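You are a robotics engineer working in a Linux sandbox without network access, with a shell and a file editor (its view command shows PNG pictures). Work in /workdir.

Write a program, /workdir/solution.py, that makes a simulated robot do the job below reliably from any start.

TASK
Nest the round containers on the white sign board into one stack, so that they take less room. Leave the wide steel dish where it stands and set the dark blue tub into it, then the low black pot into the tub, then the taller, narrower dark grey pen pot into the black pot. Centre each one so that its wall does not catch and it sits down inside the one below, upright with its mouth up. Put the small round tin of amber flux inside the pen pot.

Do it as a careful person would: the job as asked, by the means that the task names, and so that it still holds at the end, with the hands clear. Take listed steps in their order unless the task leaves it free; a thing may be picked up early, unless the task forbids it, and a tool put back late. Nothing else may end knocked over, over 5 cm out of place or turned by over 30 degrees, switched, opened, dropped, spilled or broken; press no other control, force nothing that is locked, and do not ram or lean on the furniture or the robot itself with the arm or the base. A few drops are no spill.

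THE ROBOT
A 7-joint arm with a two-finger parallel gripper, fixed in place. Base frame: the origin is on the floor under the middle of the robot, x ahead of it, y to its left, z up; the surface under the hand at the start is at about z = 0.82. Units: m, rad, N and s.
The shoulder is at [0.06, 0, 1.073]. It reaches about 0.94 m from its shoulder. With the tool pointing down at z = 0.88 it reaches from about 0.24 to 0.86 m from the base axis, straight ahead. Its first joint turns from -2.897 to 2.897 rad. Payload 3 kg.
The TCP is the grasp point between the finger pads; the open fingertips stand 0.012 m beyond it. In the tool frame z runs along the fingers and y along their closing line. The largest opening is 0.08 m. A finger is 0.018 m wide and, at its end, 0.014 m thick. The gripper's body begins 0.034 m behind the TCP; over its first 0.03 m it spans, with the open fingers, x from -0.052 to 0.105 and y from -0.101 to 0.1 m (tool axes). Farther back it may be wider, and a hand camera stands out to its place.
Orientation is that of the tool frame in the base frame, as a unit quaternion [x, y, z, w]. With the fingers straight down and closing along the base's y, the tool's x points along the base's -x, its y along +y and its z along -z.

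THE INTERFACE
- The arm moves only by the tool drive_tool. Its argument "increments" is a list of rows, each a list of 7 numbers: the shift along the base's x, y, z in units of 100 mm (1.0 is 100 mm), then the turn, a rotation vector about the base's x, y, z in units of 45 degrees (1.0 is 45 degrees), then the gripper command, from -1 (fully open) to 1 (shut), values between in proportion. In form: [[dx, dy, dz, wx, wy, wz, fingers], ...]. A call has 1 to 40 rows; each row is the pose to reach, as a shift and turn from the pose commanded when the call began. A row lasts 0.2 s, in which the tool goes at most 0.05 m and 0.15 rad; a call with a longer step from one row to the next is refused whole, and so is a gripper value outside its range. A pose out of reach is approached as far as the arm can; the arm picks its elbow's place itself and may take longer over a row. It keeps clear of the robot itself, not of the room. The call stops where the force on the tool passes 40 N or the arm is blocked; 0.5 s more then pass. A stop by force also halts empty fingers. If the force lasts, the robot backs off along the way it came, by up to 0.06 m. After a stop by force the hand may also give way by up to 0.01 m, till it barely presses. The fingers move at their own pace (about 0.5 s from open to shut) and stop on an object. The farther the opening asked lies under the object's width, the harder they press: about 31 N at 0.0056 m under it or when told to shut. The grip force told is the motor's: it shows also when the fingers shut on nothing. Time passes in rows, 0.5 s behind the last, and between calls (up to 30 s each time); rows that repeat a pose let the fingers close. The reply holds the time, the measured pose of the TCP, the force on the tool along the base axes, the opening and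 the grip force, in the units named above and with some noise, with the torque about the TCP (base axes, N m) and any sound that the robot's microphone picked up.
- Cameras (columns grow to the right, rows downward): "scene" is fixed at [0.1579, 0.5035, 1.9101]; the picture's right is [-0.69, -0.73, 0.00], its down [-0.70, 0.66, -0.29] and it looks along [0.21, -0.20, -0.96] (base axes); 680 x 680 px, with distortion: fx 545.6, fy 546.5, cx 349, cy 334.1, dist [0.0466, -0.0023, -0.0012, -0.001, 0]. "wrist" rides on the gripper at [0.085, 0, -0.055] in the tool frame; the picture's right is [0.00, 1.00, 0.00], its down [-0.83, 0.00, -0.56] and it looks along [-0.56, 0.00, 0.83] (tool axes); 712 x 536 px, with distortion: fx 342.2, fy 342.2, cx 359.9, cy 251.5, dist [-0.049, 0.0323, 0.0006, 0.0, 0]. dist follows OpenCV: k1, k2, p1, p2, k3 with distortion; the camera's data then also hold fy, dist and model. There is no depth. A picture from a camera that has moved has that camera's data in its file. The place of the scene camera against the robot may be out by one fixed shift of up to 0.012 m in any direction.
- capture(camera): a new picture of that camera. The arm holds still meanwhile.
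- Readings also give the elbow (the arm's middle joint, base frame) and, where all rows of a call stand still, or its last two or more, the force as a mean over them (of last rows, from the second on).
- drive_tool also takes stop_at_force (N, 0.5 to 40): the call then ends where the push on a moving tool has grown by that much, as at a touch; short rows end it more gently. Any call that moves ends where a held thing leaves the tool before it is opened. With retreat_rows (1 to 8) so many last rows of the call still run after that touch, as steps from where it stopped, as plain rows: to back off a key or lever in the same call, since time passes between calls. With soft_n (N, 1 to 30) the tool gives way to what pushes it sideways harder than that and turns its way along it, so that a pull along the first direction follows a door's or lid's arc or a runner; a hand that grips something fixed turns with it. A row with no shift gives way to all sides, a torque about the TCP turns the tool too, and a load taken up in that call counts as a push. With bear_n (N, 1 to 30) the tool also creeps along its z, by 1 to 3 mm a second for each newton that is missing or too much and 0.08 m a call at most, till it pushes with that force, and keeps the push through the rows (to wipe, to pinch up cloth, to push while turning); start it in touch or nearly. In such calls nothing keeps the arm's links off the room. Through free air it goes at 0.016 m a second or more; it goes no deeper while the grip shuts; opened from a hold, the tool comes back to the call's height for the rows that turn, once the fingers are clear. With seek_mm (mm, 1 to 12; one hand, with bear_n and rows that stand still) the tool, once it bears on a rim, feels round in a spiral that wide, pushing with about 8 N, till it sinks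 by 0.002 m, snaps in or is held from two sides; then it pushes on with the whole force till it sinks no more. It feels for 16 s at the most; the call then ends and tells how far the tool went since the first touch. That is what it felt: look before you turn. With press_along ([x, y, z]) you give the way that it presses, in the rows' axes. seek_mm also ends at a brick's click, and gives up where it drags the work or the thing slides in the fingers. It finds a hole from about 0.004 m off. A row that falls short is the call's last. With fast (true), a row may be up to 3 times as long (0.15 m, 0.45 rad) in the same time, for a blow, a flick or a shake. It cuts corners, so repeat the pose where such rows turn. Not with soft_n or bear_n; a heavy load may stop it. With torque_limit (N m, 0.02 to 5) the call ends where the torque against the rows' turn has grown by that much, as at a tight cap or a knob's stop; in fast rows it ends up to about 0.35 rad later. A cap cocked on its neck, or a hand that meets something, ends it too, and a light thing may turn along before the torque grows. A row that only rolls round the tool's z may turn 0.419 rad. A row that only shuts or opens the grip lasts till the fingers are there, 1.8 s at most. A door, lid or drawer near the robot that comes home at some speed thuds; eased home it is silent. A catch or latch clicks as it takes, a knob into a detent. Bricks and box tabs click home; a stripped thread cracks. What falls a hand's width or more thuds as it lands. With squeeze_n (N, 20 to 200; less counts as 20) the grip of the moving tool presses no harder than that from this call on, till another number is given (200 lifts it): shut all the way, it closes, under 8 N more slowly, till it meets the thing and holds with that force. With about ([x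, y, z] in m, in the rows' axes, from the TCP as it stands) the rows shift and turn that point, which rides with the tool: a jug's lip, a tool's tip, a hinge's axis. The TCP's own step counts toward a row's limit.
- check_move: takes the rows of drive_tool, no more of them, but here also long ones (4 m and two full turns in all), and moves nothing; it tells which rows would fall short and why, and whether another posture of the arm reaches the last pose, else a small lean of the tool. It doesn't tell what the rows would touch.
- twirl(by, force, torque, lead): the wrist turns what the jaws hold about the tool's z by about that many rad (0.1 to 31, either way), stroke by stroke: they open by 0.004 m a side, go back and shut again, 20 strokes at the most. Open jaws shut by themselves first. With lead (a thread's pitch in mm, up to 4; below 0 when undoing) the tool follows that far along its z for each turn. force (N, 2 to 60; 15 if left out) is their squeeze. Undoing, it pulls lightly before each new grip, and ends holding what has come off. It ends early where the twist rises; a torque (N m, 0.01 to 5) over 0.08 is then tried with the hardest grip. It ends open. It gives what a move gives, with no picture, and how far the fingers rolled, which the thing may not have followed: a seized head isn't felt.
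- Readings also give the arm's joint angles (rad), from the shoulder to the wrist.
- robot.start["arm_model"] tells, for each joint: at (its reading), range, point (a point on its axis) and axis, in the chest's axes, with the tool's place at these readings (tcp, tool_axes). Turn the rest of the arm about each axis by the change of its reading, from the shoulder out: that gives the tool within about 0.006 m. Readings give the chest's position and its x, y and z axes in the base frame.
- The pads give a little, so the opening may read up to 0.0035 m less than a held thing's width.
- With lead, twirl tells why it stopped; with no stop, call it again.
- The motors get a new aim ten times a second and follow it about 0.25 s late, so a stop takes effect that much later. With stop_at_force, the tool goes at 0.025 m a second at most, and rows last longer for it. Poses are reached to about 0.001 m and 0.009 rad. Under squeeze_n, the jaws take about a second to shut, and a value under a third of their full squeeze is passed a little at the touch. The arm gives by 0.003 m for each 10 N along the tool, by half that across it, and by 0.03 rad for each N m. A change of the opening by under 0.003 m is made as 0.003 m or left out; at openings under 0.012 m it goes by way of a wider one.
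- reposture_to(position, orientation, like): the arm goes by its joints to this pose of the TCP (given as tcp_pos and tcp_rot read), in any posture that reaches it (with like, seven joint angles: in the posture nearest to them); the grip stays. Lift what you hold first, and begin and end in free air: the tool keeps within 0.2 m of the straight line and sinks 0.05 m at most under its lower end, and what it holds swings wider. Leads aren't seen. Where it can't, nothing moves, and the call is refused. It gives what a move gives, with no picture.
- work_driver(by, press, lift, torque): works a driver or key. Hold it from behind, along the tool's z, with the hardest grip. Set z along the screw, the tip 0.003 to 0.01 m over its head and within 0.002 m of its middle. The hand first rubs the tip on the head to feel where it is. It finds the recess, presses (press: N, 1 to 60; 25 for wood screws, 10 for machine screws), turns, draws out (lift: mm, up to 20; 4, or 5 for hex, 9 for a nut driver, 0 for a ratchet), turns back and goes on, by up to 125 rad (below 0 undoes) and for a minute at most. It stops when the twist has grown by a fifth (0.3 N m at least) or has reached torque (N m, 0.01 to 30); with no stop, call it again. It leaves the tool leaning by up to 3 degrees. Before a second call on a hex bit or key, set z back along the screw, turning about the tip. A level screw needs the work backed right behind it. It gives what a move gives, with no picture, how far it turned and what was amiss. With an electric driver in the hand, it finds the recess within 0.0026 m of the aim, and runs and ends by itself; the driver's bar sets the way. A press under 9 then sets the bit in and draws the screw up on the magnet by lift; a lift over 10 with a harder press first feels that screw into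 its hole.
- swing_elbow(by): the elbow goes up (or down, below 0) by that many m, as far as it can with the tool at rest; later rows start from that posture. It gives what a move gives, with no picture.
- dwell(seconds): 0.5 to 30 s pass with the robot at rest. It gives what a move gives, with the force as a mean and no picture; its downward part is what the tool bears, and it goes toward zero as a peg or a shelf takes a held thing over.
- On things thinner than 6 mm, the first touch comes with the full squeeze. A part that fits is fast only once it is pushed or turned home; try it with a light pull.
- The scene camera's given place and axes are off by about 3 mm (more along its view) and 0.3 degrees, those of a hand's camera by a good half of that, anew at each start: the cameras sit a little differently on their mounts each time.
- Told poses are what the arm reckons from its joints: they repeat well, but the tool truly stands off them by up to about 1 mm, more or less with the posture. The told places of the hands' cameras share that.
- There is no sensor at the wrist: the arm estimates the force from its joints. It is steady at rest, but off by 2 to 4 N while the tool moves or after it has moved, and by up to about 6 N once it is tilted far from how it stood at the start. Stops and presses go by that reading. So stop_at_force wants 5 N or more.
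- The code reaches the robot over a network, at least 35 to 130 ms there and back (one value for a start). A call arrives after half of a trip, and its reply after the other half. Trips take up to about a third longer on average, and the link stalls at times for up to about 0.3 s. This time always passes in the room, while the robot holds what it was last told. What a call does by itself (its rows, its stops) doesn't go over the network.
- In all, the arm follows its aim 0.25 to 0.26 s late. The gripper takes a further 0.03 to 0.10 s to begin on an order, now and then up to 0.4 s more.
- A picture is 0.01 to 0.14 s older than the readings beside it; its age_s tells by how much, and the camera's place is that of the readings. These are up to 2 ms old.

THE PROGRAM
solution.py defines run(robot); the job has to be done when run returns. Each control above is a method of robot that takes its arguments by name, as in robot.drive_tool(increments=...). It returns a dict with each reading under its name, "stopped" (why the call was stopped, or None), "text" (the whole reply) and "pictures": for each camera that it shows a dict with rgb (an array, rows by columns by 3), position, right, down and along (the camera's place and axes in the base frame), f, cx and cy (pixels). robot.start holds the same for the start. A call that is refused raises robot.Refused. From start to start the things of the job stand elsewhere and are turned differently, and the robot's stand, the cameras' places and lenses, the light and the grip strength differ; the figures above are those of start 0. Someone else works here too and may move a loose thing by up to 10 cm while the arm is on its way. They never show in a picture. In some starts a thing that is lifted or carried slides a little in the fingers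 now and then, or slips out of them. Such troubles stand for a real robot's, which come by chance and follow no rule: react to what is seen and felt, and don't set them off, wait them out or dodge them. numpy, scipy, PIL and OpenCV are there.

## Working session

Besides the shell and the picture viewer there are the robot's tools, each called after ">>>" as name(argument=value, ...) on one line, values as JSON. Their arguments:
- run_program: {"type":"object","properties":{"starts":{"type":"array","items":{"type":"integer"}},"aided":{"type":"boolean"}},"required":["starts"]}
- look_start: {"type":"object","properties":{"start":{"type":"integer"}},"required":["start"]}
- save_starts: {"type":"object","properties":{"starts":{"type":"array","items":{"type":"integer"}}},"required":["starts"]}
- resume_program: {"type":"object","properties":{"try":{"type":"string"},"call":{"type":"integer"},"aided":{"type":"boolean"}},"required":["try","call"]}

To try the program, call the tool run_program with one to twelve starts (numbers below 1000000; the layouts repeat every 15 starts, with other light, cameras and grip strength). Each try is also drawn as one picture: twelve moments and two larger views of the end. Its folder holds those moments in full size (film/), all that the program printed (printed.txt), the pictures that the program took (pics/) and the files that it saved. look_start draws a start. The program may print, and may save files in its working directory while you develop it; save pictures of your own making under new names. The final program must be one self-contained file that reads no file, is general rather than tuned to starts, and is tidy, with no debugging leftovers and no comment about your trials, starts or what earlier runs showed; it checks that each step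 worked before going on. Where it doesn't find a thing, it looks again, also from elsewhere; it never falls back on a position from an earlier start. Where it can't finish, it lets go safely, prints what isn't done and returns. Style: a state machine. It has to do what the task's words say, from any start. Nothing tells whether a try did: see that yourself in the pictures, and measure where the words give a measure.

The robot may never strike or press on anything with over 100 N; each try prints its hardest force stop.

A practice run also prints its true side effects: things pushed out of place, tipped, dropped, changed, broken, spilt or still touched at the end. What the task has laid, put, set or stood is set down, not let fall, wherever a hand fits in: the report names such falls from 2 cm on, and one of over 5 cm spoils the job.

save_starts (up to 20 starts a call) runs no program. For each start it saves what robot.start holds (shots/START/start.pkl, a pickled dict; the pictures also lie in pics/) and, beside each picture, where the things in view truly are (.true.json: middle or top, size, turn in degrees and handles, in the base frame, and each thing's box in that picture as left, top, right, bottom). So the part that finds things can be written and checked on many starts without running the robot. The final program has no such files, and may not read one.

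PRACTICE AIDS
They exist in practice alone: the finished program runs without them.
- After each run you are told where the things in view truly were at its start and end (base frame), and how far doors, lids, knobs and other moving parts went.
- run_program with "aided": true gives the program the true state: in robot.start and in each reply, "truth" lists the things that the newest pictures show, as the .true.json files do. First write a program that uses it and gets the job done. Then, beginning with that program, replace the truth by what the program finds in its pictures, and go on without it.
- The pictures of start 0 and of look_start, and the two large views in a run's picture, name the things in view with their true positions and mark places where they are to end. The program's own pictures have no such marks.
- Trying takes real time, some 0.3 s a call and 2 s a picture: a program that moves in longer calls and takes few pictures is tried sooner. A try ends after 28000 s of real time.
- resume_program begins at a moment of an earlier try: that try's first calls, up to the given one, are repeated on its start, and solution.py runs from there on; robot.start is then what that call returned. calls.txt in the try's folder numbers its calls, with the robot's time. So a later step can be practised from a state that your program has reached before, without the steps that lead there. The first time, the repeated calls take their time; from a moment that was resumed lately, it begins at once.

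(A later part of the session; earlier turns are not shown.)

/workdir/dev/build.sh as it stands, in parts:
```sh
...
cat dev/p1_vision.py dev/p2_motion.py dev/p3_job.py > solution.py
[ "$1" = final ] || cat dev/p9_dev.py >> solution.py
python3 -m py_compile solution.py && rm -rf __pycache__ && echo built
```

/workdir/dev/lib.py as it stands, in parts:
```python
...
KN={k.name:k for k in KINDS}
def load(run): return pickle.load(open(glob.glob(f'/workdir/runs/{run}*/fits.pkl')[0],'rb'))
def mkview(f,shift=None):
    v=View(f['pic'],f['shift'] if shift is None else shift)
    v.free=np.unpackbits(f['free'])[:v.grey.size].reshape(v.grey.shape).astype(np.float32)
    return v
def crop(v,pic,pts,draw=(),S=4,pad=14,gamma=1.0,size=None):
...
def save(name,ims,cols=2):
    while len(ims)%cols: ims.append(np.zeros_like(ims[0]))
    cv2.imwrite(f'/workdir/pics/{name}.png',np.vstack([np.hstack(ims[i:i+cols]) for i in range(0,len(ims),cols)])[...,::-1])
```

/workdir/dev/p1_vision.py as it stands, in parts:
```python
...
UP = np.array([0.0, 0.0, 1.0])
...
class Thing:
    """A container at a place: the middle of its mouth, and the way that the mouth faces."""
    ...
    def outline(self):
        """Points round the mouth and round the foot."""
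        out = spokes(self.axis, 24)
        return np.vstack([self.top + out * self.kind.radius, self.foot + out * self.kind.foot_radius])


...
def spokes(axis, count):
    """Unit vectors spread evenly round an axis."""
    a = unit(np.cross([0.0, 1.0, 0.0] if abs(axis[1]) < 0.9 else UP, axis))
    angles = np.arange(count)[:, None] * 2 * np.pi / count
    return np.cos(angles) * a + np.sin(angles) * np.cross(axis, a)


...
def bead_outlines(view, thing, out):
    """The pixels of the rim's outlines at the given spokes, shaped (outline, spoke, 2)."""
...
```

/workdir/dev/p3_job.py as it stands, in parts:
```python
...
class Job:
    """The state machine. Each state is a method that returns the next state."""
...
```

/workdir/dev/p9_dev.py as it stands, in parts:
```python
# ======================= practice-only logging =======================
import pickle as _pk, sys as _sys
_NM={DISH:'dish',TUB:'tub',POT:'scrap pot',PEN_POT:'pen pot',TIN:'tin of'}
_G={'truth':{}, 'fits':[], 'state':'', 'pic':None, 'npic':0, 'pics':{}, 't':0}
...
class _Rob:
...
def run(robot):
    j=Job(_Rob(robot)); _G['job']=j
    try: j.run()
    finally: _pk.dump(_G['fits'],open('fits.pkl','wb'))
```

>>> run_program(starts=[8,0,1,2], aided=true)

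```text
start 8: the program ran to its end; ended at 165 s after 115 calls; force stops 0; side effects: none; picture: runs/012_start8/film.png
truly, at the start (base frame, m): blue plastic tub middle [0.606, 0.077, 0.843], turned 70.0 degrees; steel parts dish middle [0.24, 0.243, 0.841], turned -155.0 degrees; black scrap pot middle [0.73, 0.25, 0.847], turned 38.0 degrees; pen pot middle [0.145, 0.434, 0.869], turned -93.0 degrees; tin of rosin flux middle [0.27, 0.645, 0.828], turned -136.0 degrees; curled blue liner scrap middle [0.689, -0.116, 0.834], its own corners [[0.764, -0.144, 0.837], [0.689, -0.073, 0.829], [0.69, -0.069, 0.827], [0.76, -0.14, 0.837]], 66% lying open
truly, at the end (base frame, m): blue plastic tub middle [0.238, 0.245, 0.857], turned 13.0 degrees; steel parts dish middle [0.24, 0.243, 0.841], turned -155.0 degrees; black scrap pot middle [0.226, 0.254, 0.865], turned 120.0 degrees; pen pot middle [0.14, 0.434, 0.869], turned -175.0 degrees; tin of rosin flux middle [0.27, 0.645, 0.828], turned -136.0 degrees
truly, parts that move: black smartphone side button slides from 0 (shut) to 1 (open) mm: -0 at the start, -0 to -0 on the way, -0 at the end
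 2.77, 0.54, 1.03, 1.05] 
STATE lower pen pot t=141
   mv n=9 6 p=[0.2385, 0.2896, 0.9744] w=0.0039 F=[0.2, -1.0, 1.8] q=[0.3, -0.67, 0.78, 2.81, 0.57, 0.92, 1.05] STOP stopped in row 9: the force on the tool changed by as much as was asked; the commanded pos
   mv n=4  p=[0.2379, 0.2906, 1.0045] w=0.0039 F=[-0.2, -0.3, -0.6] q=[0.32, -0.73, 0.72, 2.78, 0.55, 1.02, 1.05] 
STATE align pen pot t=144
  TRUE blue tub [0.238, 0.245, 0.857] tilt 0 z [0.834, 0.881] | black pot [0.225, 0.254, 0.865] tilt 0 z [0.838, 0.892] | pen pot [0.221, 0.258, 0.962] tilt 3 z [0.91, 1.013]
  FIT#41 align pen pot sup=0.58 top=[0.225  0.2543 1.0098] tilt=1.4 d=[-0.   0.4 -0. ] err=[ 3.1 -2.9 -1.2] ttilt=3
  FIT#42 align black pot sup=0.89 top=[0.2255 0.2544 0.8926] tilt=0.9 d=[0.1 0.8 0.1] err=[0.8 0.8 0.6] ttilt=0
   mv n=1  p=[0.2388, 0.2908, 1.0055] w=0.0039 F=[0.4, -0.5, -0.9] q=[0.31, -0.74, 0.74, 2.77, 0.53, 1.02, 1.07] 
STATE lower pen pot t=146
   mv n=9 6 p=[0.2383, 0.2911, 0.9788] w=0.0039 F=[-0.2, -0.9, -0.7] q=[0.3, -0.68, 0.78, 2.81, 0.55, 0.93, 1.07] STOP stopped in row 8: the force on the tool changed by as much as was asked; the commanded pos
   mv n=3  p=[0.2384, 0.2901, 1.0046] w=0.0039 F=[0.1, -0.7, -1.9] q=[0.32, -0.73, 0.73, 2.78, 0.53, 1.02, 1.07] 
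STATE put_back pen pot t=149
   mv n=1  p=[0.2384, 0.29, 1.0083] w=0.0039 F=[0.5, 0.1, -2.5] q=[0.32, -0.74, 0.73, 2.77, 0.52, 1.03, 1.07] 
   mv n=8  p=[0.1443, 0.4738, 1.009] w=0.0039 F=[-0.4, 0.2, -0.9] q=[0.19, -0.31, 1.18, 2.37, 0.35, 0.93, 1.23] 
   mv n=4  p=[0.1442, 0.4726, 0.9382] w=0.0039 F=[0.1, -0.1, 0.1] q=[-0.2, -0.11, 1.61, 2.45, 0.14, 0.69, 1.4] 
   mv n=18 5 p=[0.1441, 0.472, 0.9127] w=0.0039 F=[-0.9, 0.2, 1.0] q=[-0.45, -0.21, 1.87, 2.45, 0.3, 0.65, 1.28] STOP stopped in row 15: the force on the tool changed by as much as was asked; the commanded po
STATE recover pen pot t=157
   mv n=3  p=[0.1441, 0.472, 0.9127] w=0.0219 F=[-1.0, 0.1, 0.7] q=[-0.45, -0.21, 1.87, 2.45, 0.3, 0.65, 1.28] 
   mv n=3  p=[0.1433, 0.4723, 0.9528] w=0.0219 F=[-1.1, -0.6, -0.1] q=[-0.02, -0.18, 1.43, 2.44, 0.23, 0.74, 1.33] 
STATE sight pen pot t=160
STATE give_up pen pot t=160
STATE park pen pot t=160
   mv n=1  p=[0.143, 0.4723, 0.9729] w=0.0801 F=[0.6, -0.4, -0.2] q=[0.09, -0.24, 1.31, 2.41, 0.29, 0.81, 1.29] 
   mv n=16  p=[0.1429, 0.4726, 1.1494] w=0.0801 F=[-1.6, 0.1, 0.8] q=[0.55, -0.36, 0.75, 2.14, 0.25, 1.28, -0.21] 
Not done: the pen pot couldn't be nested in 8 tries. Still to be nested: pen pot, tin of flux.

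start 0: the program ran to its end; ended at 216 s after 137 calls; force stops 0; side effects: none; picture: runs/012_start0/film.png
truly, at the start (base frame, m): blue plastic tub middle [0.636, 0.212, 0.843], turned -45.0 degrees; steel parts dish middle [0.426, 0.118, 0.842], turned 177.0 degrees; black scrap pot middle [0.728, 0.306, 0.847], turned -46.0 degrees; pen pot middle [0.146, 0.61, 0.869], turned -157.0 degrees; tin of rosin flux middle [0.442, 0.759, 0.828], turned 101.0 degrees; curled blue liner scrap middle [0.689, -0.045, 0.834], its own corners [[0.764, -0.073, 0.837], [0.689, -0.002, 0.829], [0.69, 0.002, 0.827], [0.76, -0.07, 0.837]], 66% lying open
truly, at the end (base frame, m): blue plastic tub middle [0.425, 0.117, 0.858], turned -34.0 degrees; steel parts dish middle [0.426, 0.118, 0.842], turned 177.0 degrees; black scrap pot middle [0.424, 0.108, 0.866], turned -63.0 degrees; pen pot middle [0.424, 0.108, 0.913], turned 149.0 degrees; tin of rosin flux middle [0.442, 0.759, 0.828], turned 101.0 degrees; black smartphone middle [0.577, 0.474, 0.825], turned -89.0 degrees; black smartphone side button middle [0.603, 0.437, 0.825], slid to -0.0 (shut 0.0, open 0.001); silver foil pouch middle [0.638, 0.585, 0.825]
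truly, parts that move: black smartphone side button slides from 0 (shut) to 1 (open) mm: -0 at the start, -0 to -0 on the way, -0 at the end
4.9] ttilt=0
  grasp [-0.47 -1.    0.18] shift [-0.1 -0.7  0.9]
STATE recover tin of flux t=183
   mv n=3  p=[0.4277, 0.731, 0.8636] w=0.0218 F=[-0.3, -1.3, 0.7] q=[1.1, 1.06, 0.0, 0.99, -0.0, 0.91, 1.57] 
   mv n=3  p=[0.4242, 0.7249, 0.9026] w=0.0218 F=[0.3, -0.9, -0.2] q=[1.11, 0.96, 0.0, 1.07, -0.0, 0.93, 1.57] 
STATE sight tin of flux t=185
   mv n=17  p=[0.3835, 0.6421, 0.95] w=0.0800 F=[0.7, 0.6, 0.5] q=[0.83, 0.5, 0.26, 1.91, -0.38, 0.23, 0.27] 
  FIT#32 sight tin of flux sup=0.75 top=[0.4408 0.7568 0.8392] tilt=4.0 d=[-2.7 -6.4  3.2] err=[-0.7 -2.1  3.3] ttilt=0
STATE reach tin of flux t=190
   mv n=17  p=[0.4261, 0.7274, 0.8927] w=0.0218 F=[-0.2, -1.9, 0.8] q=[1.11, 1.0, -0.01, 1.03, 0.01, 0.94, 1.57] 
   mv n=3  p=[0.4279, 0.7315, 0.8627] w=0.0218 F=[1.2, -1.4, 0.8] q=[1.11, 1.06, -0.01, 0.99, 0.01, 0.9, 1.57] 
  FIT#33 reach tin of flux sup=0.71 top=[0.4375 0.7596 0.8405] tilt=1.5 d=[-3.4  2.9  1.3] err=[-4.4  0.8  4.5] ttilt=0
  grasp [-0.47 -1.    0.18] shift [-0.1 -0.7  0.9]
STATE recover tin of flux t=196
   mv n=3  p=[0.4278, 0.7314, 0.8628] w=0.0218 F=[1.1, -1.4, 0.7] q=[1.11, 1.06, -0.01, 0.99, 0.01, 0.9, 1.57] 
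   mv n=3  p=[0.4245, 0.7258, 0.9011] w=0.0218 F=[1.4, -0.6, -0.6] q=[1.11, 0.97, -0.01, 1.06, 0.01, 0.93, 1.57] 
STATE sight tin of flux t=199
   mv n=17  p=[0.3836, 0.6432, 0.9507] w=0.0800 F=[1.8, -1.1, -0.1] q=[0.84, 0.5, 0.25, 1.91, -0.38, 0.23, 0.27] 
  FIT#34 sight tin of flux sup=0.79 top=[0.4408 0.7551 0.8394] tilt=3.8 d=[-3.5 -6.1  3.4] err=[-0.7 -3.7  3.4] ttilt=0
STATE reach tin of flux t=203
   mv n=17  p=[0.4255, 0.7249, 0.8925] w=0.0224 F=[-0.1, -1.3, 1.0] q=[1.11, 0.98, -0.01, 1.06, 0.01, 0.92, 1.57] 
   mv n=3  p=[0.4284, 0.7302, 0.8631] w=0.0224 F=[0.3, -0.3, 1.0] q=[1.11, 1.06, -0.01, 0.99, 0.01, 0.91, 1.56] 
  FIT#35 reach tin of flux sup=0.68 top=[0.4371 0.759  0.8398] tilt=1.4 d=[-3.7  3.9  0.3] err=[-4.8  0.2  3.8] ttilt=0
  grasp [-0.47 -1.    0.18] shift [ 0.  -0.7  0.9]
STATE recover tin of flux t=210
   mv n=3  p=[0.4284, 0.73, 0.863] w=0.0224 F=[0.3, -0.3, 1.1] q=[1.11, 1.06, -0.01, 0.99, 0.01, 0.91, 1.56] 
   mv n=3  p=[0.425, 0.7241, 0.9022] w=0.0224 F=[0.7, -0.5, 0.3] q=[1.11, 0.96, -0.01, 1.07, 0.01, 0.93, 1.57] 
STATE sight tin of flux t=212
STATE give_up tin of flux t=212
STATE park tin of flux t=212
   mv n=17  p=[0.33, 0.535, 1.1497] w=0.0800 F=[1.7, 0.0, 0.5] q=[0.85, 0.12, 0.27, 1.72, -0.04, 1.3, 0.02] 
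Not done: the tin of flux couldn't be nested in 8 tries. Still to be nested: tin of flux.

start 1: the program ran to its end; ended at 241 s after 158 calls; force stops 0; side effects: none; picture: runs/012_start1/film.png
truly, at the start (base frame, m): blue plastic tub middle [0.503, 0.056, 0.844], turned -167.0 degrees; steel parts dish middle [0.263, 0.293, 0.841], turned 151.0 degrees; black scrap pot middle [0.713, 0.382, 0.847], turned -154.0 degrees; pen pot middle [0.402, 0.411, 0.869], turned 109.0 degrees; tin of rosin flux middle [0.41, 0.774, 0.828], turned 89.0 degrees
truly, at the end (base frame, m): blue plastic tub middle [0.263, 0.292, 0.857], turned -63.0 degrees; steel parts dish middle [0.263, 0.293, 0.841], turned 152.0 degrees; black scrap pot middle [0.262, 0.289, 0.865], turned -104.0 degrees; pen pot middle [0.262, 0.29, 0.912], turned 154.0 degrees; tin of rosin flux middle [0.41, 0.774, 0.828], turned 89.0 degrees; black smartphone middle [0.577, 0.474, 0.825], turned -89.0 degrees
truly, parts that move: black smartphone side button slides from 0 (shut) to 1 (open) mm: -0 at the start, -0 to -0 on the way, -0 at the end
.9504] w=0.0798 F=[-0.7, 1.8, -1.1] q=[0.9, 0.5, 0.24, 1.9, -0.33, 0.23, 0.23] 
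  FIT#34 sight tin of flux sup=0.62 top=[0.4111 0.7715 0.8383] tilt=3.2 d=[-1.9 -4.3  2.3] err=[ 1.5 -2.2  2.3] ttilt=0
STATE reach tin of flux t=210
   mv n=17  p=[0.3976, 0.7407, 0.8917] w=0.0222 F=[-0.4, 1.8, -1.1] q=[1.16, 0.99, -0.04, 1.04, 0.04, 0.93, 1.55] 
   mv n=3  p=[0.3993, 0.7463, 0.8613] w=0.0222 F=[-3.0, 1.3, 2.5] q=[1.17, 1.07, -0.04, 0.97, 0.04, 0.92, 1.56] 
  FIT#35 reach tin of flux sup=0.73 top=[0.4063 0.7732 0.8394] tilt=1.0 d=[-4.8  1.6  1.1] err=[-3.6 -0.7  3.4] ttilt=0
  grasp [-0.43 -1.    0.18] shift [0.3 0.9 2.2]
STATE recover tin of flux t=217
   mv n=3  p=[0.3992, 0.7462, 0.8612] w=0.0222 F=[-2.8, 1.0, 2.2] q=[1.17, 1.07, -0.04, 0.97, 0.04, 0.92, 1.56] 
   mv n=3  p=[0.3966, 0.7402, 0.8996] w=0.0222 F=[-0.9, 1.9, -1.0] q=[1.17, 0.98, -0.04, 1.04, 0.04, 0.94, 1.56] 
STATE sight tin of flux t=220
   mv n=17  p=[0.3578, 0.655, 0.9505] w=0.0798 F=[0.1, -0.9, -2.0] q=[0.9, 0.5, 0.23, 1.91, -0.34, 0.23, 0.24] 
  FIT#36 sight tin of flux sup=0.74 top=[0.41   0.7699 0.8393] tilt=3.5 d=[-2.6 -6.2  3.3] err=[ 0.5 -3.9  3.3] ttilt=0
STATE reach tin of flux t=224
   mv n=17  p=[0.396, 0.7393, 0.8921] w=0.0225 F=[-0.6, -1.8, -1.0] q=[0.84, 1.07, 0.55, 1.02, -0.56, 1.0, -1.36] 
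   mv n=2  p=[0.3985, 0.745, 0.8638] w=0.0225 F=[-2.3, 0.5, 0.6] q=[0.86, 1.13, 0.53, 0.98, -0.56, 0.97, -1.36] 
  FIT#37 reach tin of flux sup=0.78 top=[0.4138 0.7693 0.8406] tilt=0.6 d=[ 3.7 -0.5  1.3] err=[ 3.8 -4.6  4.6] ttilt=0
  grasp [2.71 1.   0.18] shift [0.3 0.8 2.2]
STATE pinch tin of flux t=230
   mv n=1  p=[0.4029, 0.7449, 0.8563] w=0.0225 F=[-1.1, 2.2, 0.6] q=[0.86, 1.15, 0.53, 0.95, -0.56, 0.97, -1.37] 
   mv n=9 5 p=[0.4034, 0.7471, 0.8426] w=0.0225 F=[-1.2, -0.9, 0.4] q=[0.87, 1.19, 0.52, 0.92, -0.57, 0.97, -1.38] 
STATE recover tin of flux t=234
   mv n=3  p=[0.4035, 0.7471, 0.8429] w=0.0225 F=[-1.4, -1.2, 0.5] q=[0.87, 1.19, 0.52, 0.92, -0.57, 0.97, -1.38] 
   mv n=3  p=[0.4012, 0.7405, 0.8822] w=0.0225 F=[-0.5, 2.0, -1.9] q=[0.84, 1.09, 0.53, 1.01, -0.56, 0.98, -1.36] 
STATE sight tin of flux t=236
STATE give_up tin of flux t=236
STATE park tin of flux t=236
   mv n=1  p=[0.4007, 0.7408, 0.9023] w=0.0800 F=[-0.5, 0.5, -2.1] q=[0.84, 1.06, 0.54, 1.0, -0.55, 1.01, -1.37] 
   mv n=17  p=[0.311, 0.5445, 1.1501] w=0.0800 F=[-0.2, 3.1, -2.1] q=[0.7, 0.13, 0.47, 1.71, -0.06, 1.31, 0.04] 
Not done: the tin of flux couldn't be nested in 8 tries. Still to be nested: tin of flux.

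start 2: the program ran to its end; ended at 210 s after 162 calls; force stops 0; side effects: none; picture: runs/012_start2/film.png
truly, at the start (base frame, m): blue plastic tub middle [0.54, 0.106, 0.845], turned 46.0 degrees; steel parts dish middle [0.35, 0.228, 0.842], turned -156.0 degrees; black scrap pot middle [0.735, 0.389, 0.847], turned -34.0 degrees; pen pot middle [0.213, 0.536, 0.87], turned -170.0 degrees; tin of rosin flux middle [0.24, 0.704, 0.828], turned -59.0 degrees
truly, at the end (base frame, m): blue plastic tub middle [0.351, 0.228, 0.859], turned 85.0 degrees; steel parts dish middle [0.35, 0.228, 0.842], turned -156.0 degrees; black scrap pot middle [0.353, 0.229, 0.866], turned -3.0 degrees; pen pot middle [0.353, 0.229, 0.913], turned -176.0 degrees; tin of rosin flux middle [0.24, 0.704, 0.828], turned -59.0 degrees
truly, parts that move: black smartphone side button slides from 0 (shut) to 1 (open) mm: -0 at the start, -0 to -0 on the way, -0 at the end
n=3  p=[0.2163, 0.7056, 0.868] w=0.0217 F=[-0.3, 1.3, 0.7] q=[0.78, 0.97, 0.8, 1.41, -0.74, 1.08, 0.4] 
  FIT#33 reach tin of flux sup=0.74 top=[0.2376 0.6987 0.8426] tilt=3.8 d=[-1.7 -0.6 -2. ] err=[-1.9 -5.1  6.6] ttilt=0
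  grasp [1.32 1.   0.  ] shift [-2.8 -2.   3.3]
STATE pinch tin of flux t=188
   mv n=1  p=[0.2148, 0.7047, 0.8587] w=0.0217 F=[0.5, 1.0, 0.8] q=[0.78, 0.98, 0.79, 1.42, -0.74, 1.05, 0.41] 
   mv n=8 5 p=[0.2146, 0.7044, 0.8476] w=0.0217 F=[0.5, -0.1, 0.4] q=[0.79, 0.99, 0.78, 1.42, -0.75, 1.03, 0.4] 
STATE recover tin of flux t=191
   mv n=3  p=[0.2147, 0.7044, 0.8477] w=0.0217 F=[0.3, 0.1, 0.3] q=[0.79, 0.99, 0.78, 1.42, -0.75, 1.03, 0.4] 
   mv n=3  p=[0.2149, 0.7037, 0.8868] w=0.0217 F=[1.2, 0.2, -0.8] q=[0.77, 0.93, 0.81, 1.43, -0.71, 1.09, 0.39] 
STATE sight tin of flux t=193
   mv n=1  p=[0.2144, 0.704, 0.8976] w=0.0800 F=[-0.2, 0.5, -1.6] q=[0.77, 0.92, 0.82, 1.43, -0.7, 1.1, 0.38] 
   mv n=3  p=[0.238, 0.6978, 0.9495] w=0.0800 F=[-1.2, 0.7, -0.9] q=[0.73, 0.85, 0.84, 1.4, -0.65, 1.19, 0.32] 
  FIT#34 sight tin of flux sup=0.99 top=[0.2395 0.6993 0.8445] tilt=3.4 d=[-1.6 -3.9  8.5] err=[-0.2 -4.3  8.5] ttilt=0
STATE reach tin of flux t=196
   mv n=2  p=[0.262, 0.6936, 0.8987] w=0.0217 F=[0.0, 1.1, -0.8] q=[0.71, 0.92, 0.81, 1.41, -0.7, 1.11, 0.32] 
   mv n=3  p=[0.2633, 0.6933, 0.8679] w=0.0217 F=[-0.6, 1.0, 1.0] q=[0.72, 0.96, 0.78, 1.42, -0.72, 1.06, 0.33] 
  FIT#35 reach tin of flux sup=0.74 top=[0.2406 0.6978 0.8415] tilt=1.4 d=[ 1.1 -1.5 -3. ] err=[ 0.8 -6.2  5.5] ttilt=0
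  grasp [ 1.32 -1.    0.  ] shift [-2.9 -2.   3.3]
STATE pinch tin of flux t=200
   mv n=2  p=[0.263, 0.692, 0.8579] w=0.0217 F=[0.5, 0.5, 0.7] q=[0.72, 0.97, 0.78, 1.42, -0.73, 1.05, 0.33] 
   mv n=8 5 p=[0.2637, 0.6921, 0.846] w=0.0217 F=[-0.1, -0.5, -0.9] q=[0.73, 0.99, 0.76, 1.42, -0.73, 1.03, 0.33] 
STATE recover tin of flux t=204
   mv n=3  p=[0.2637, 0.692, 0.8461] w=0.0217 F=[-0.2, -0.4, -0.9] q=[0.73, 0.99, 0.77, 1.42, -0.73, 1.03, 0.33] 
   mv n=3  p=[0.2638, 0.6911, 0.886] w=0.0217 F=[0.2, 0.0, -0.1] q=[0.71, 0.93, 0.79, 1.43, -0.7, 1.08, 0.31] 
STATE sight tin of flux t=206
STATE give_up tin of flux t=206
STATE park tin of flux t=206
   mv n=1  p=[0.2638, 0.6915, 0.8961] w=0.0800 F=[0.2, -1.2, 0.3] q=[0.71, 0.91, 0.8, 1.42, -0.69, 1.1, 0.3] 
   mv n=10  p=[0.2297, 0.5755, 1.1495] w=0.0800 F=[-0.9, -0.2, -0.6] q=[0.21, 0.29, 1.21, 1.71, -0.28, 1.34, 0.18] 
Not done: the tin of flux couldn't be nested in 8 tries. Still to be nested: tin of flux.
```

```bash
cd /workdir && python3 - <<'EOF'
p='dev/p9_dev.py'; s=open(p).read()
s=s.replace("import pickle as _pk, sys as _sys\n","import pickle as _pk, sys as _sys, builtins as _bi\n_LOG=[]\ndef _log(*a): _LOG.append(' '.join(str(x) for x in a))\n")
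s=s.replace("print(","_log(")
s=s.replace("    finally: _pk.dump(_G['fits'],open('fits.pkl','wb'))","    finally:\n        _pk.dump(_G['fits'],open('fits.pkl','wb')); open('log.txt','w').write('\\n'.join(_LOG)+'\\n')")
s=s.replace("    j=Job(_Rob(robot))","    _LOG.clear(); _G['fits'].clear(); _G['old']={}\n    j=Job(_Rob(robot))")
open(p,'w').write(s)
EOF
for s in 8 0; do echo == $s; grep -E "FIT|TRUE|TEXT" runs/012_start$s/printed.txt | sed -E 's/top=\[[^]]*\]//; s/d=\[[^]]*\]//' | cut -c1-170 | head -38; done
```

```text
== 8
  TRUE steel dish [0.24, 0.243, 0.841] tilt 0 z [0.82, 0.862] | blue tub [0.606, 0.077, 0.843] tilt 0 z [0.82, 0.867] | black pot [0.73, 0.25, 0.847] tilt 0 z [0.82, 0.87
  FIT#0 sight_dish steel dish sup=0.94  tilt=0.3  err=[0.  0.7 0.1] ttilt=0
  FIT#1 sight blue tub sup=1.00  tilt=0.8  err=[0.1 1.1 0.6] ttilt=0
  FIT#2 reach blue tub sup=0.92  tilt=0.8  err=[ 2.7 -0.8  0.2] ttilt=0
  TRUE blue tub [0.606, 0.075, 0.865] tilt 4 z [0.835, 0.895]
  FIT#3 lift blue tub sup=0.89  tilt=4.5  err=[ 2.7 -0.7  0.2] ttilt=4
  TRUE blue tub [0.241, 0.247, 0.905] tilt 1 z [0.88, 0.93]
  FIT#4 align blue tub sup=0.75  tilt=1.1  err=[-0.5 -3.3 -0.7] ttilt=1
  FIT#5 align steel dish sup=0.91  tilt=0.6  err=[-0.  -0.  -0.1] ttilt=0
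  TRUE blue tub [0.241, 0.246, 0.857] tilt 0 z [0.834, 0.881]
  FIT#6 check blue tub sup=0.90  tilt=0.5  err=[-0.5  0.3  0.3] ttilt=0
  FIT#7 sight black pot sup=0.99  tilt=0.4  err=[-0.9  0.2 -0.4] ttilt=0
  FIT#8 reach black pot sup=0.98  tilt=0.3  err=[-0.4 -0.1 -0.7] ttilt=0
  TRUE black pot [0.731, 0.246, 0.868] tilt 5 z [0.835, 0.901]
  FIT#9 lift black pot sup=0.98  tilt=5.5  err=[-0.8  0.5 -0.7] ttilt=5
  TRUE black pot [0.238, 0.246, 0.928] tilt 0 z [0.901, 0.956]
  FIT#10 align black pot sup=0.88  tilt=0.3  err=[-0.6  0.2 -0.4] ttilt=0
  FIT#11 align blue tub sup=0.98  tilt=0.9  err=[-0.8  0.4  0.7] ttilt=0
  TRUE black pot [0.239, 0.245, 0.865] tilt 0 z [0.838, 0.892]
  FIT#12 check black pot sup=0.90  tilt=2.6  err=[-1.3 -0.5  1.4] ttilt=0
  FIT#13 sight pen pot sup=0.84  tilt=0.4  err=[-0.3  0.1  1.5] ttilt=0
  FIT#14 reach pen pot sup=0.72  tilt=0.8  err=[-0.8 -0.2  1.1] ttilt=0
  TRUE pen pot [0.145, 0.436, 0.894] tilt 0 z [0.845, 0.943]
  FIT#15 lift pen pot sup=0.59  tilt=0.7  err=[ 1.5  1.1 -1.2] ttilt=0
  TRUE pen pot [0.239, 0.247, 0.965] tilt 1 z [0.915, 1.014]
  FIT#16 align pen pot sup=0.54  tilt=2.2  err=[ 3.3 -2.8 -1.7] ttilt=1
  FIT#17 align black pot sup=0.72  tilt=2.3  err=[-1.3  0.3  0.6] ttilt=0
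  TRUE pen pot [0.235, 0.249, 0.962] tilt 2 z [0.912, 1.013]
  FIT#18 align pen pot sup=0.53  tilt=1.2  err=[ 3.9 -1.8 -1.4] ttilt=2
  FIT#19 align black pot sup=0.79  tilt=2.0  err=[-0.8  0.2  0.3] ttilt=0
  TRUE black pot [0.237, 0.246, 0.865] tilt 0 z [0.838, 0.892] | pen pot [0.235, 0.247, 0.964] tilt 2 z [0.913, 1.015]
  FIT#20 align pen pot sup=0.57  tilt=1.4  err=[ 3.4 -3.4 -1.4] ttilt=2
  FIT#21 align black pot sup=0.82  tilt=1.5  err=[-0.8  0.2  0.4] ttilt=0
  TRUE pen pot [0.234, 0.249, 0.963] tilt 2 z [0.912, 1.013]
  FIT#22 align pen pot sup=0.56  tilt=1.3  err=[ 3.5 -1.3 -2.1] ttilt=2
  FIT#23 align black pot sup=0.81  tilt=1.3  err=[-0.7  0.3  0.4] ttilt=0
  TRUE black pot [0.234, 0.248, 0.865] tilt 0 z [0.838, 0.892] | pen pot [0.233, 0.247, 0.963] tilt 2 z [0.912, 1.014]
  FIT#24 align pen pot sup=0.55  tilt=0.6  err=[ 4.  -2.9 -1.2] ttilt=2
== 0
  TRUE steel dish [0.426, 0.118, 0.842] tilt 1 z [0.819, 0.865] | blue tub [0.636, 0.212, 0.843] tilt 0 z [0.82, 0.867] | black pot [0.728, 0.306, 0.847] tilt 0 z [0.82, 
  FIT#0 sight_dish steel dish sup=0.88  tilt=1.6  err=[ 0.  -0.5  0.9] ttilt=1
  FIT#1 sight blue tub sup=0.97  tilt=0.7  err=[0.6 0.8 0.8] ttilt=0
  FIT#2 reach blue tub sup=0.89  tilt=1.0  err=[0.1 0.8 0.7] ttilt=0
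  TRUE blue tub [0.633, 0.21, 0.863] tilt 5 z [0.832, 0.894]
  FIT#3 lift blue tub sup=0.69  tilt=5.3  err=[2.4 1.5 1.6] ttilt=5
  TRUE blue tub [0.423, 0.115, 0.905] tilt 1 z [0.881, 0.93]
  FIT#4 align blue tub sup=0.87  tilt=0.7  err=[0.7 2.1 0.8] ttilt=1
  FIT#5 align steel dish sup=0.76  tilt=2.0  err=[0.5 0.7 0.1] ttilt=1
  TRUE blue tub [0.425, 0.117, 0.858] tilt 1 z [0.833, 0.884]
  FIT#6 check blue tub sup=0.96  tilt=1.5  err=[ 0.5 -0.5  1.1] ttilt=1
  FIT#7 sight black pot sup=1.00  tilt=0.2  err=[-0.4 -0.3  0.4] ttilt=0
  FIT#8 reach black pot sup=0.98  tilt=0.3  err=[0.1 0.7 1.5] ttilt=0
  TRUE black pot [0.727, 0.308, 0.867] tilt 7 z [0.833, 0.902]
  FIT#9 lift black pot sup=0.94  tilt=6.9  err=[-0.6  0.8  0.2] ttilt=7
  TRUE black pot [0.426, 0.114, 0.929] tilt 0 z [0.901, 0.956]
  FIT#10 align black pot sup=0.94  tilt=1.1  err=[ 0.7  0.1 -0.3] ttilt=0
  FIT#11 align blue tub sup=0.93  tilt=1.2  err=[ 0.2 -0.1  1.3] ttilt=1
  TRUE black pot [0.425, 0.113, 0.866] tilt 1 z [0.837, 0.895]
  FIT#12 check black pot sup=0.83  tilt=0.6  err=[ 0.4 -1.   1.3] ttilt=1
  FIT#13 sight pen pot sup=0.90  tilt=0.1  err=[-0.1  0.3  2.1] ttilt=0
  FIT#14 reach pen pot sup=0.72  tilt=0.9  err=[ 0.5 -0.3  1.6] ttilt=0
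  TRUE pen pot [0.148, 0.609, 0.893] tilt 1 z [0.844, 0.943]
  FIT#15 lift pen pot sup=0.50  tilt=1.3  err=[ 0.1 -0.6  1.8] ttilt=1
  FIT#16 lift pen pot sup=0.65  tilt=1.3  err=[-2.4  4.   0.1] ttilt=1
  TRUE pen pot [0.423, 0.108, 0.963] tilt 1 z [0.912, 1.013]
  FIT#17 align pen pot sup=0.63  tilt=1.2  err=[ 0.9  3.4 -1.3] ttilt=1
  FIT#18 align black pot sup=0.70  tilt=0.4  err=[-0.4 -1.8  1.8] ttilt=1
  TRUE black pot [0.424, 0.108, 0.866] tilt 1 z [0.837, 0.895] | pen pot [0.424, 0.108, 0.913] tilt 1 z [0.863, 0.962]
  FIT#19 check pen pot sup=0.92  tilt=0.6  err=[-0.4 -0.2  0.2] ttilt=1
  FIT#20 sight tin of flux sup=0.76  tilt=3.7  err=[-0.2 -4.   3.3] ttilt=0
  FIT#21 reach tin of flux sup=0.76  tilt=1.3  err=[-4.3  0.3  4.4] ttilt=0
  FIT#22 sight tin of flux sup=0.72  tilt=4.0  err=[-0.7 -2.8  3.4] ttilt=0
  FIT#23 reach tin of flux sup=0.69  tilt=1.3  err=[-4.5  0.4  3.9] ttilt=0
  FIT#24 sight tin of flux sup=0.76  tilt=4.0  err=[-0.7 -3.5  3.3] ttilt=0
  FIT#25 reach tin of flux sup=0.72  tilt=1.4  err=[-4.7  0.4  4.1] ttilt=0
  FIT#26 sight tin of flux sup=0.75  tilt=3.9  err=[-0.3 -3.1  3.6] ttilt=0
  FIT#27 reach tin of flux sup=0.75  tilt=1.4  err=[-4.8  0.3  3.9] ttilt=0
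```

```bash
cd /workdir && cat >> dev/lib.py <<'EOF'
def truth_thing(f):
    k=KN[f['kind']]; t=f['truth']
    return Thing(k,np.array(t['centre'])+UP*k.height/2,UP)
def panel(f,size=500,gamma=0.6,whole=False,tr=True):
    v=mkview(f); k=KN[f['kind']]; r=Thing(k,f['res'][0],f['res'][1]); d=[(bead_outlines(v,r,spokes(r.axis,72)),(0,255,0))]
    if whole: d.append((r.foot+spokes(r.axis,48)*k.foot_radius,(0,255,255)))
    if f['truth'] and tr: d.append((truth_thing(f).top+spokes(UP,72)*k.radius,(255,0,0)))
    return crop(v,f['pic'],r.outline() if whole else r.top+spokes(r.axis,48)*k.radius*1.1,d,size=size,gamma=gamma)
EOF
cat > /tmp/a.py <<'EOF'
exec(open('/workdir/dev/lib.py').read())
A=load('012_start8');B=load('012_start0');C=load('012_start2');D=load('012_start1')
save('cal1',[panel(f,760,whole=True,tr=False) for f in (A[15],A[16],B[17],A[14])])
save('cal2',[panel(f,500,gamma=1) for f in (B[20],B[21],C[33],C[34],D[34],D[37])],3)
EOF
python3 /tmp/a.py
```

```text
(no output)
```

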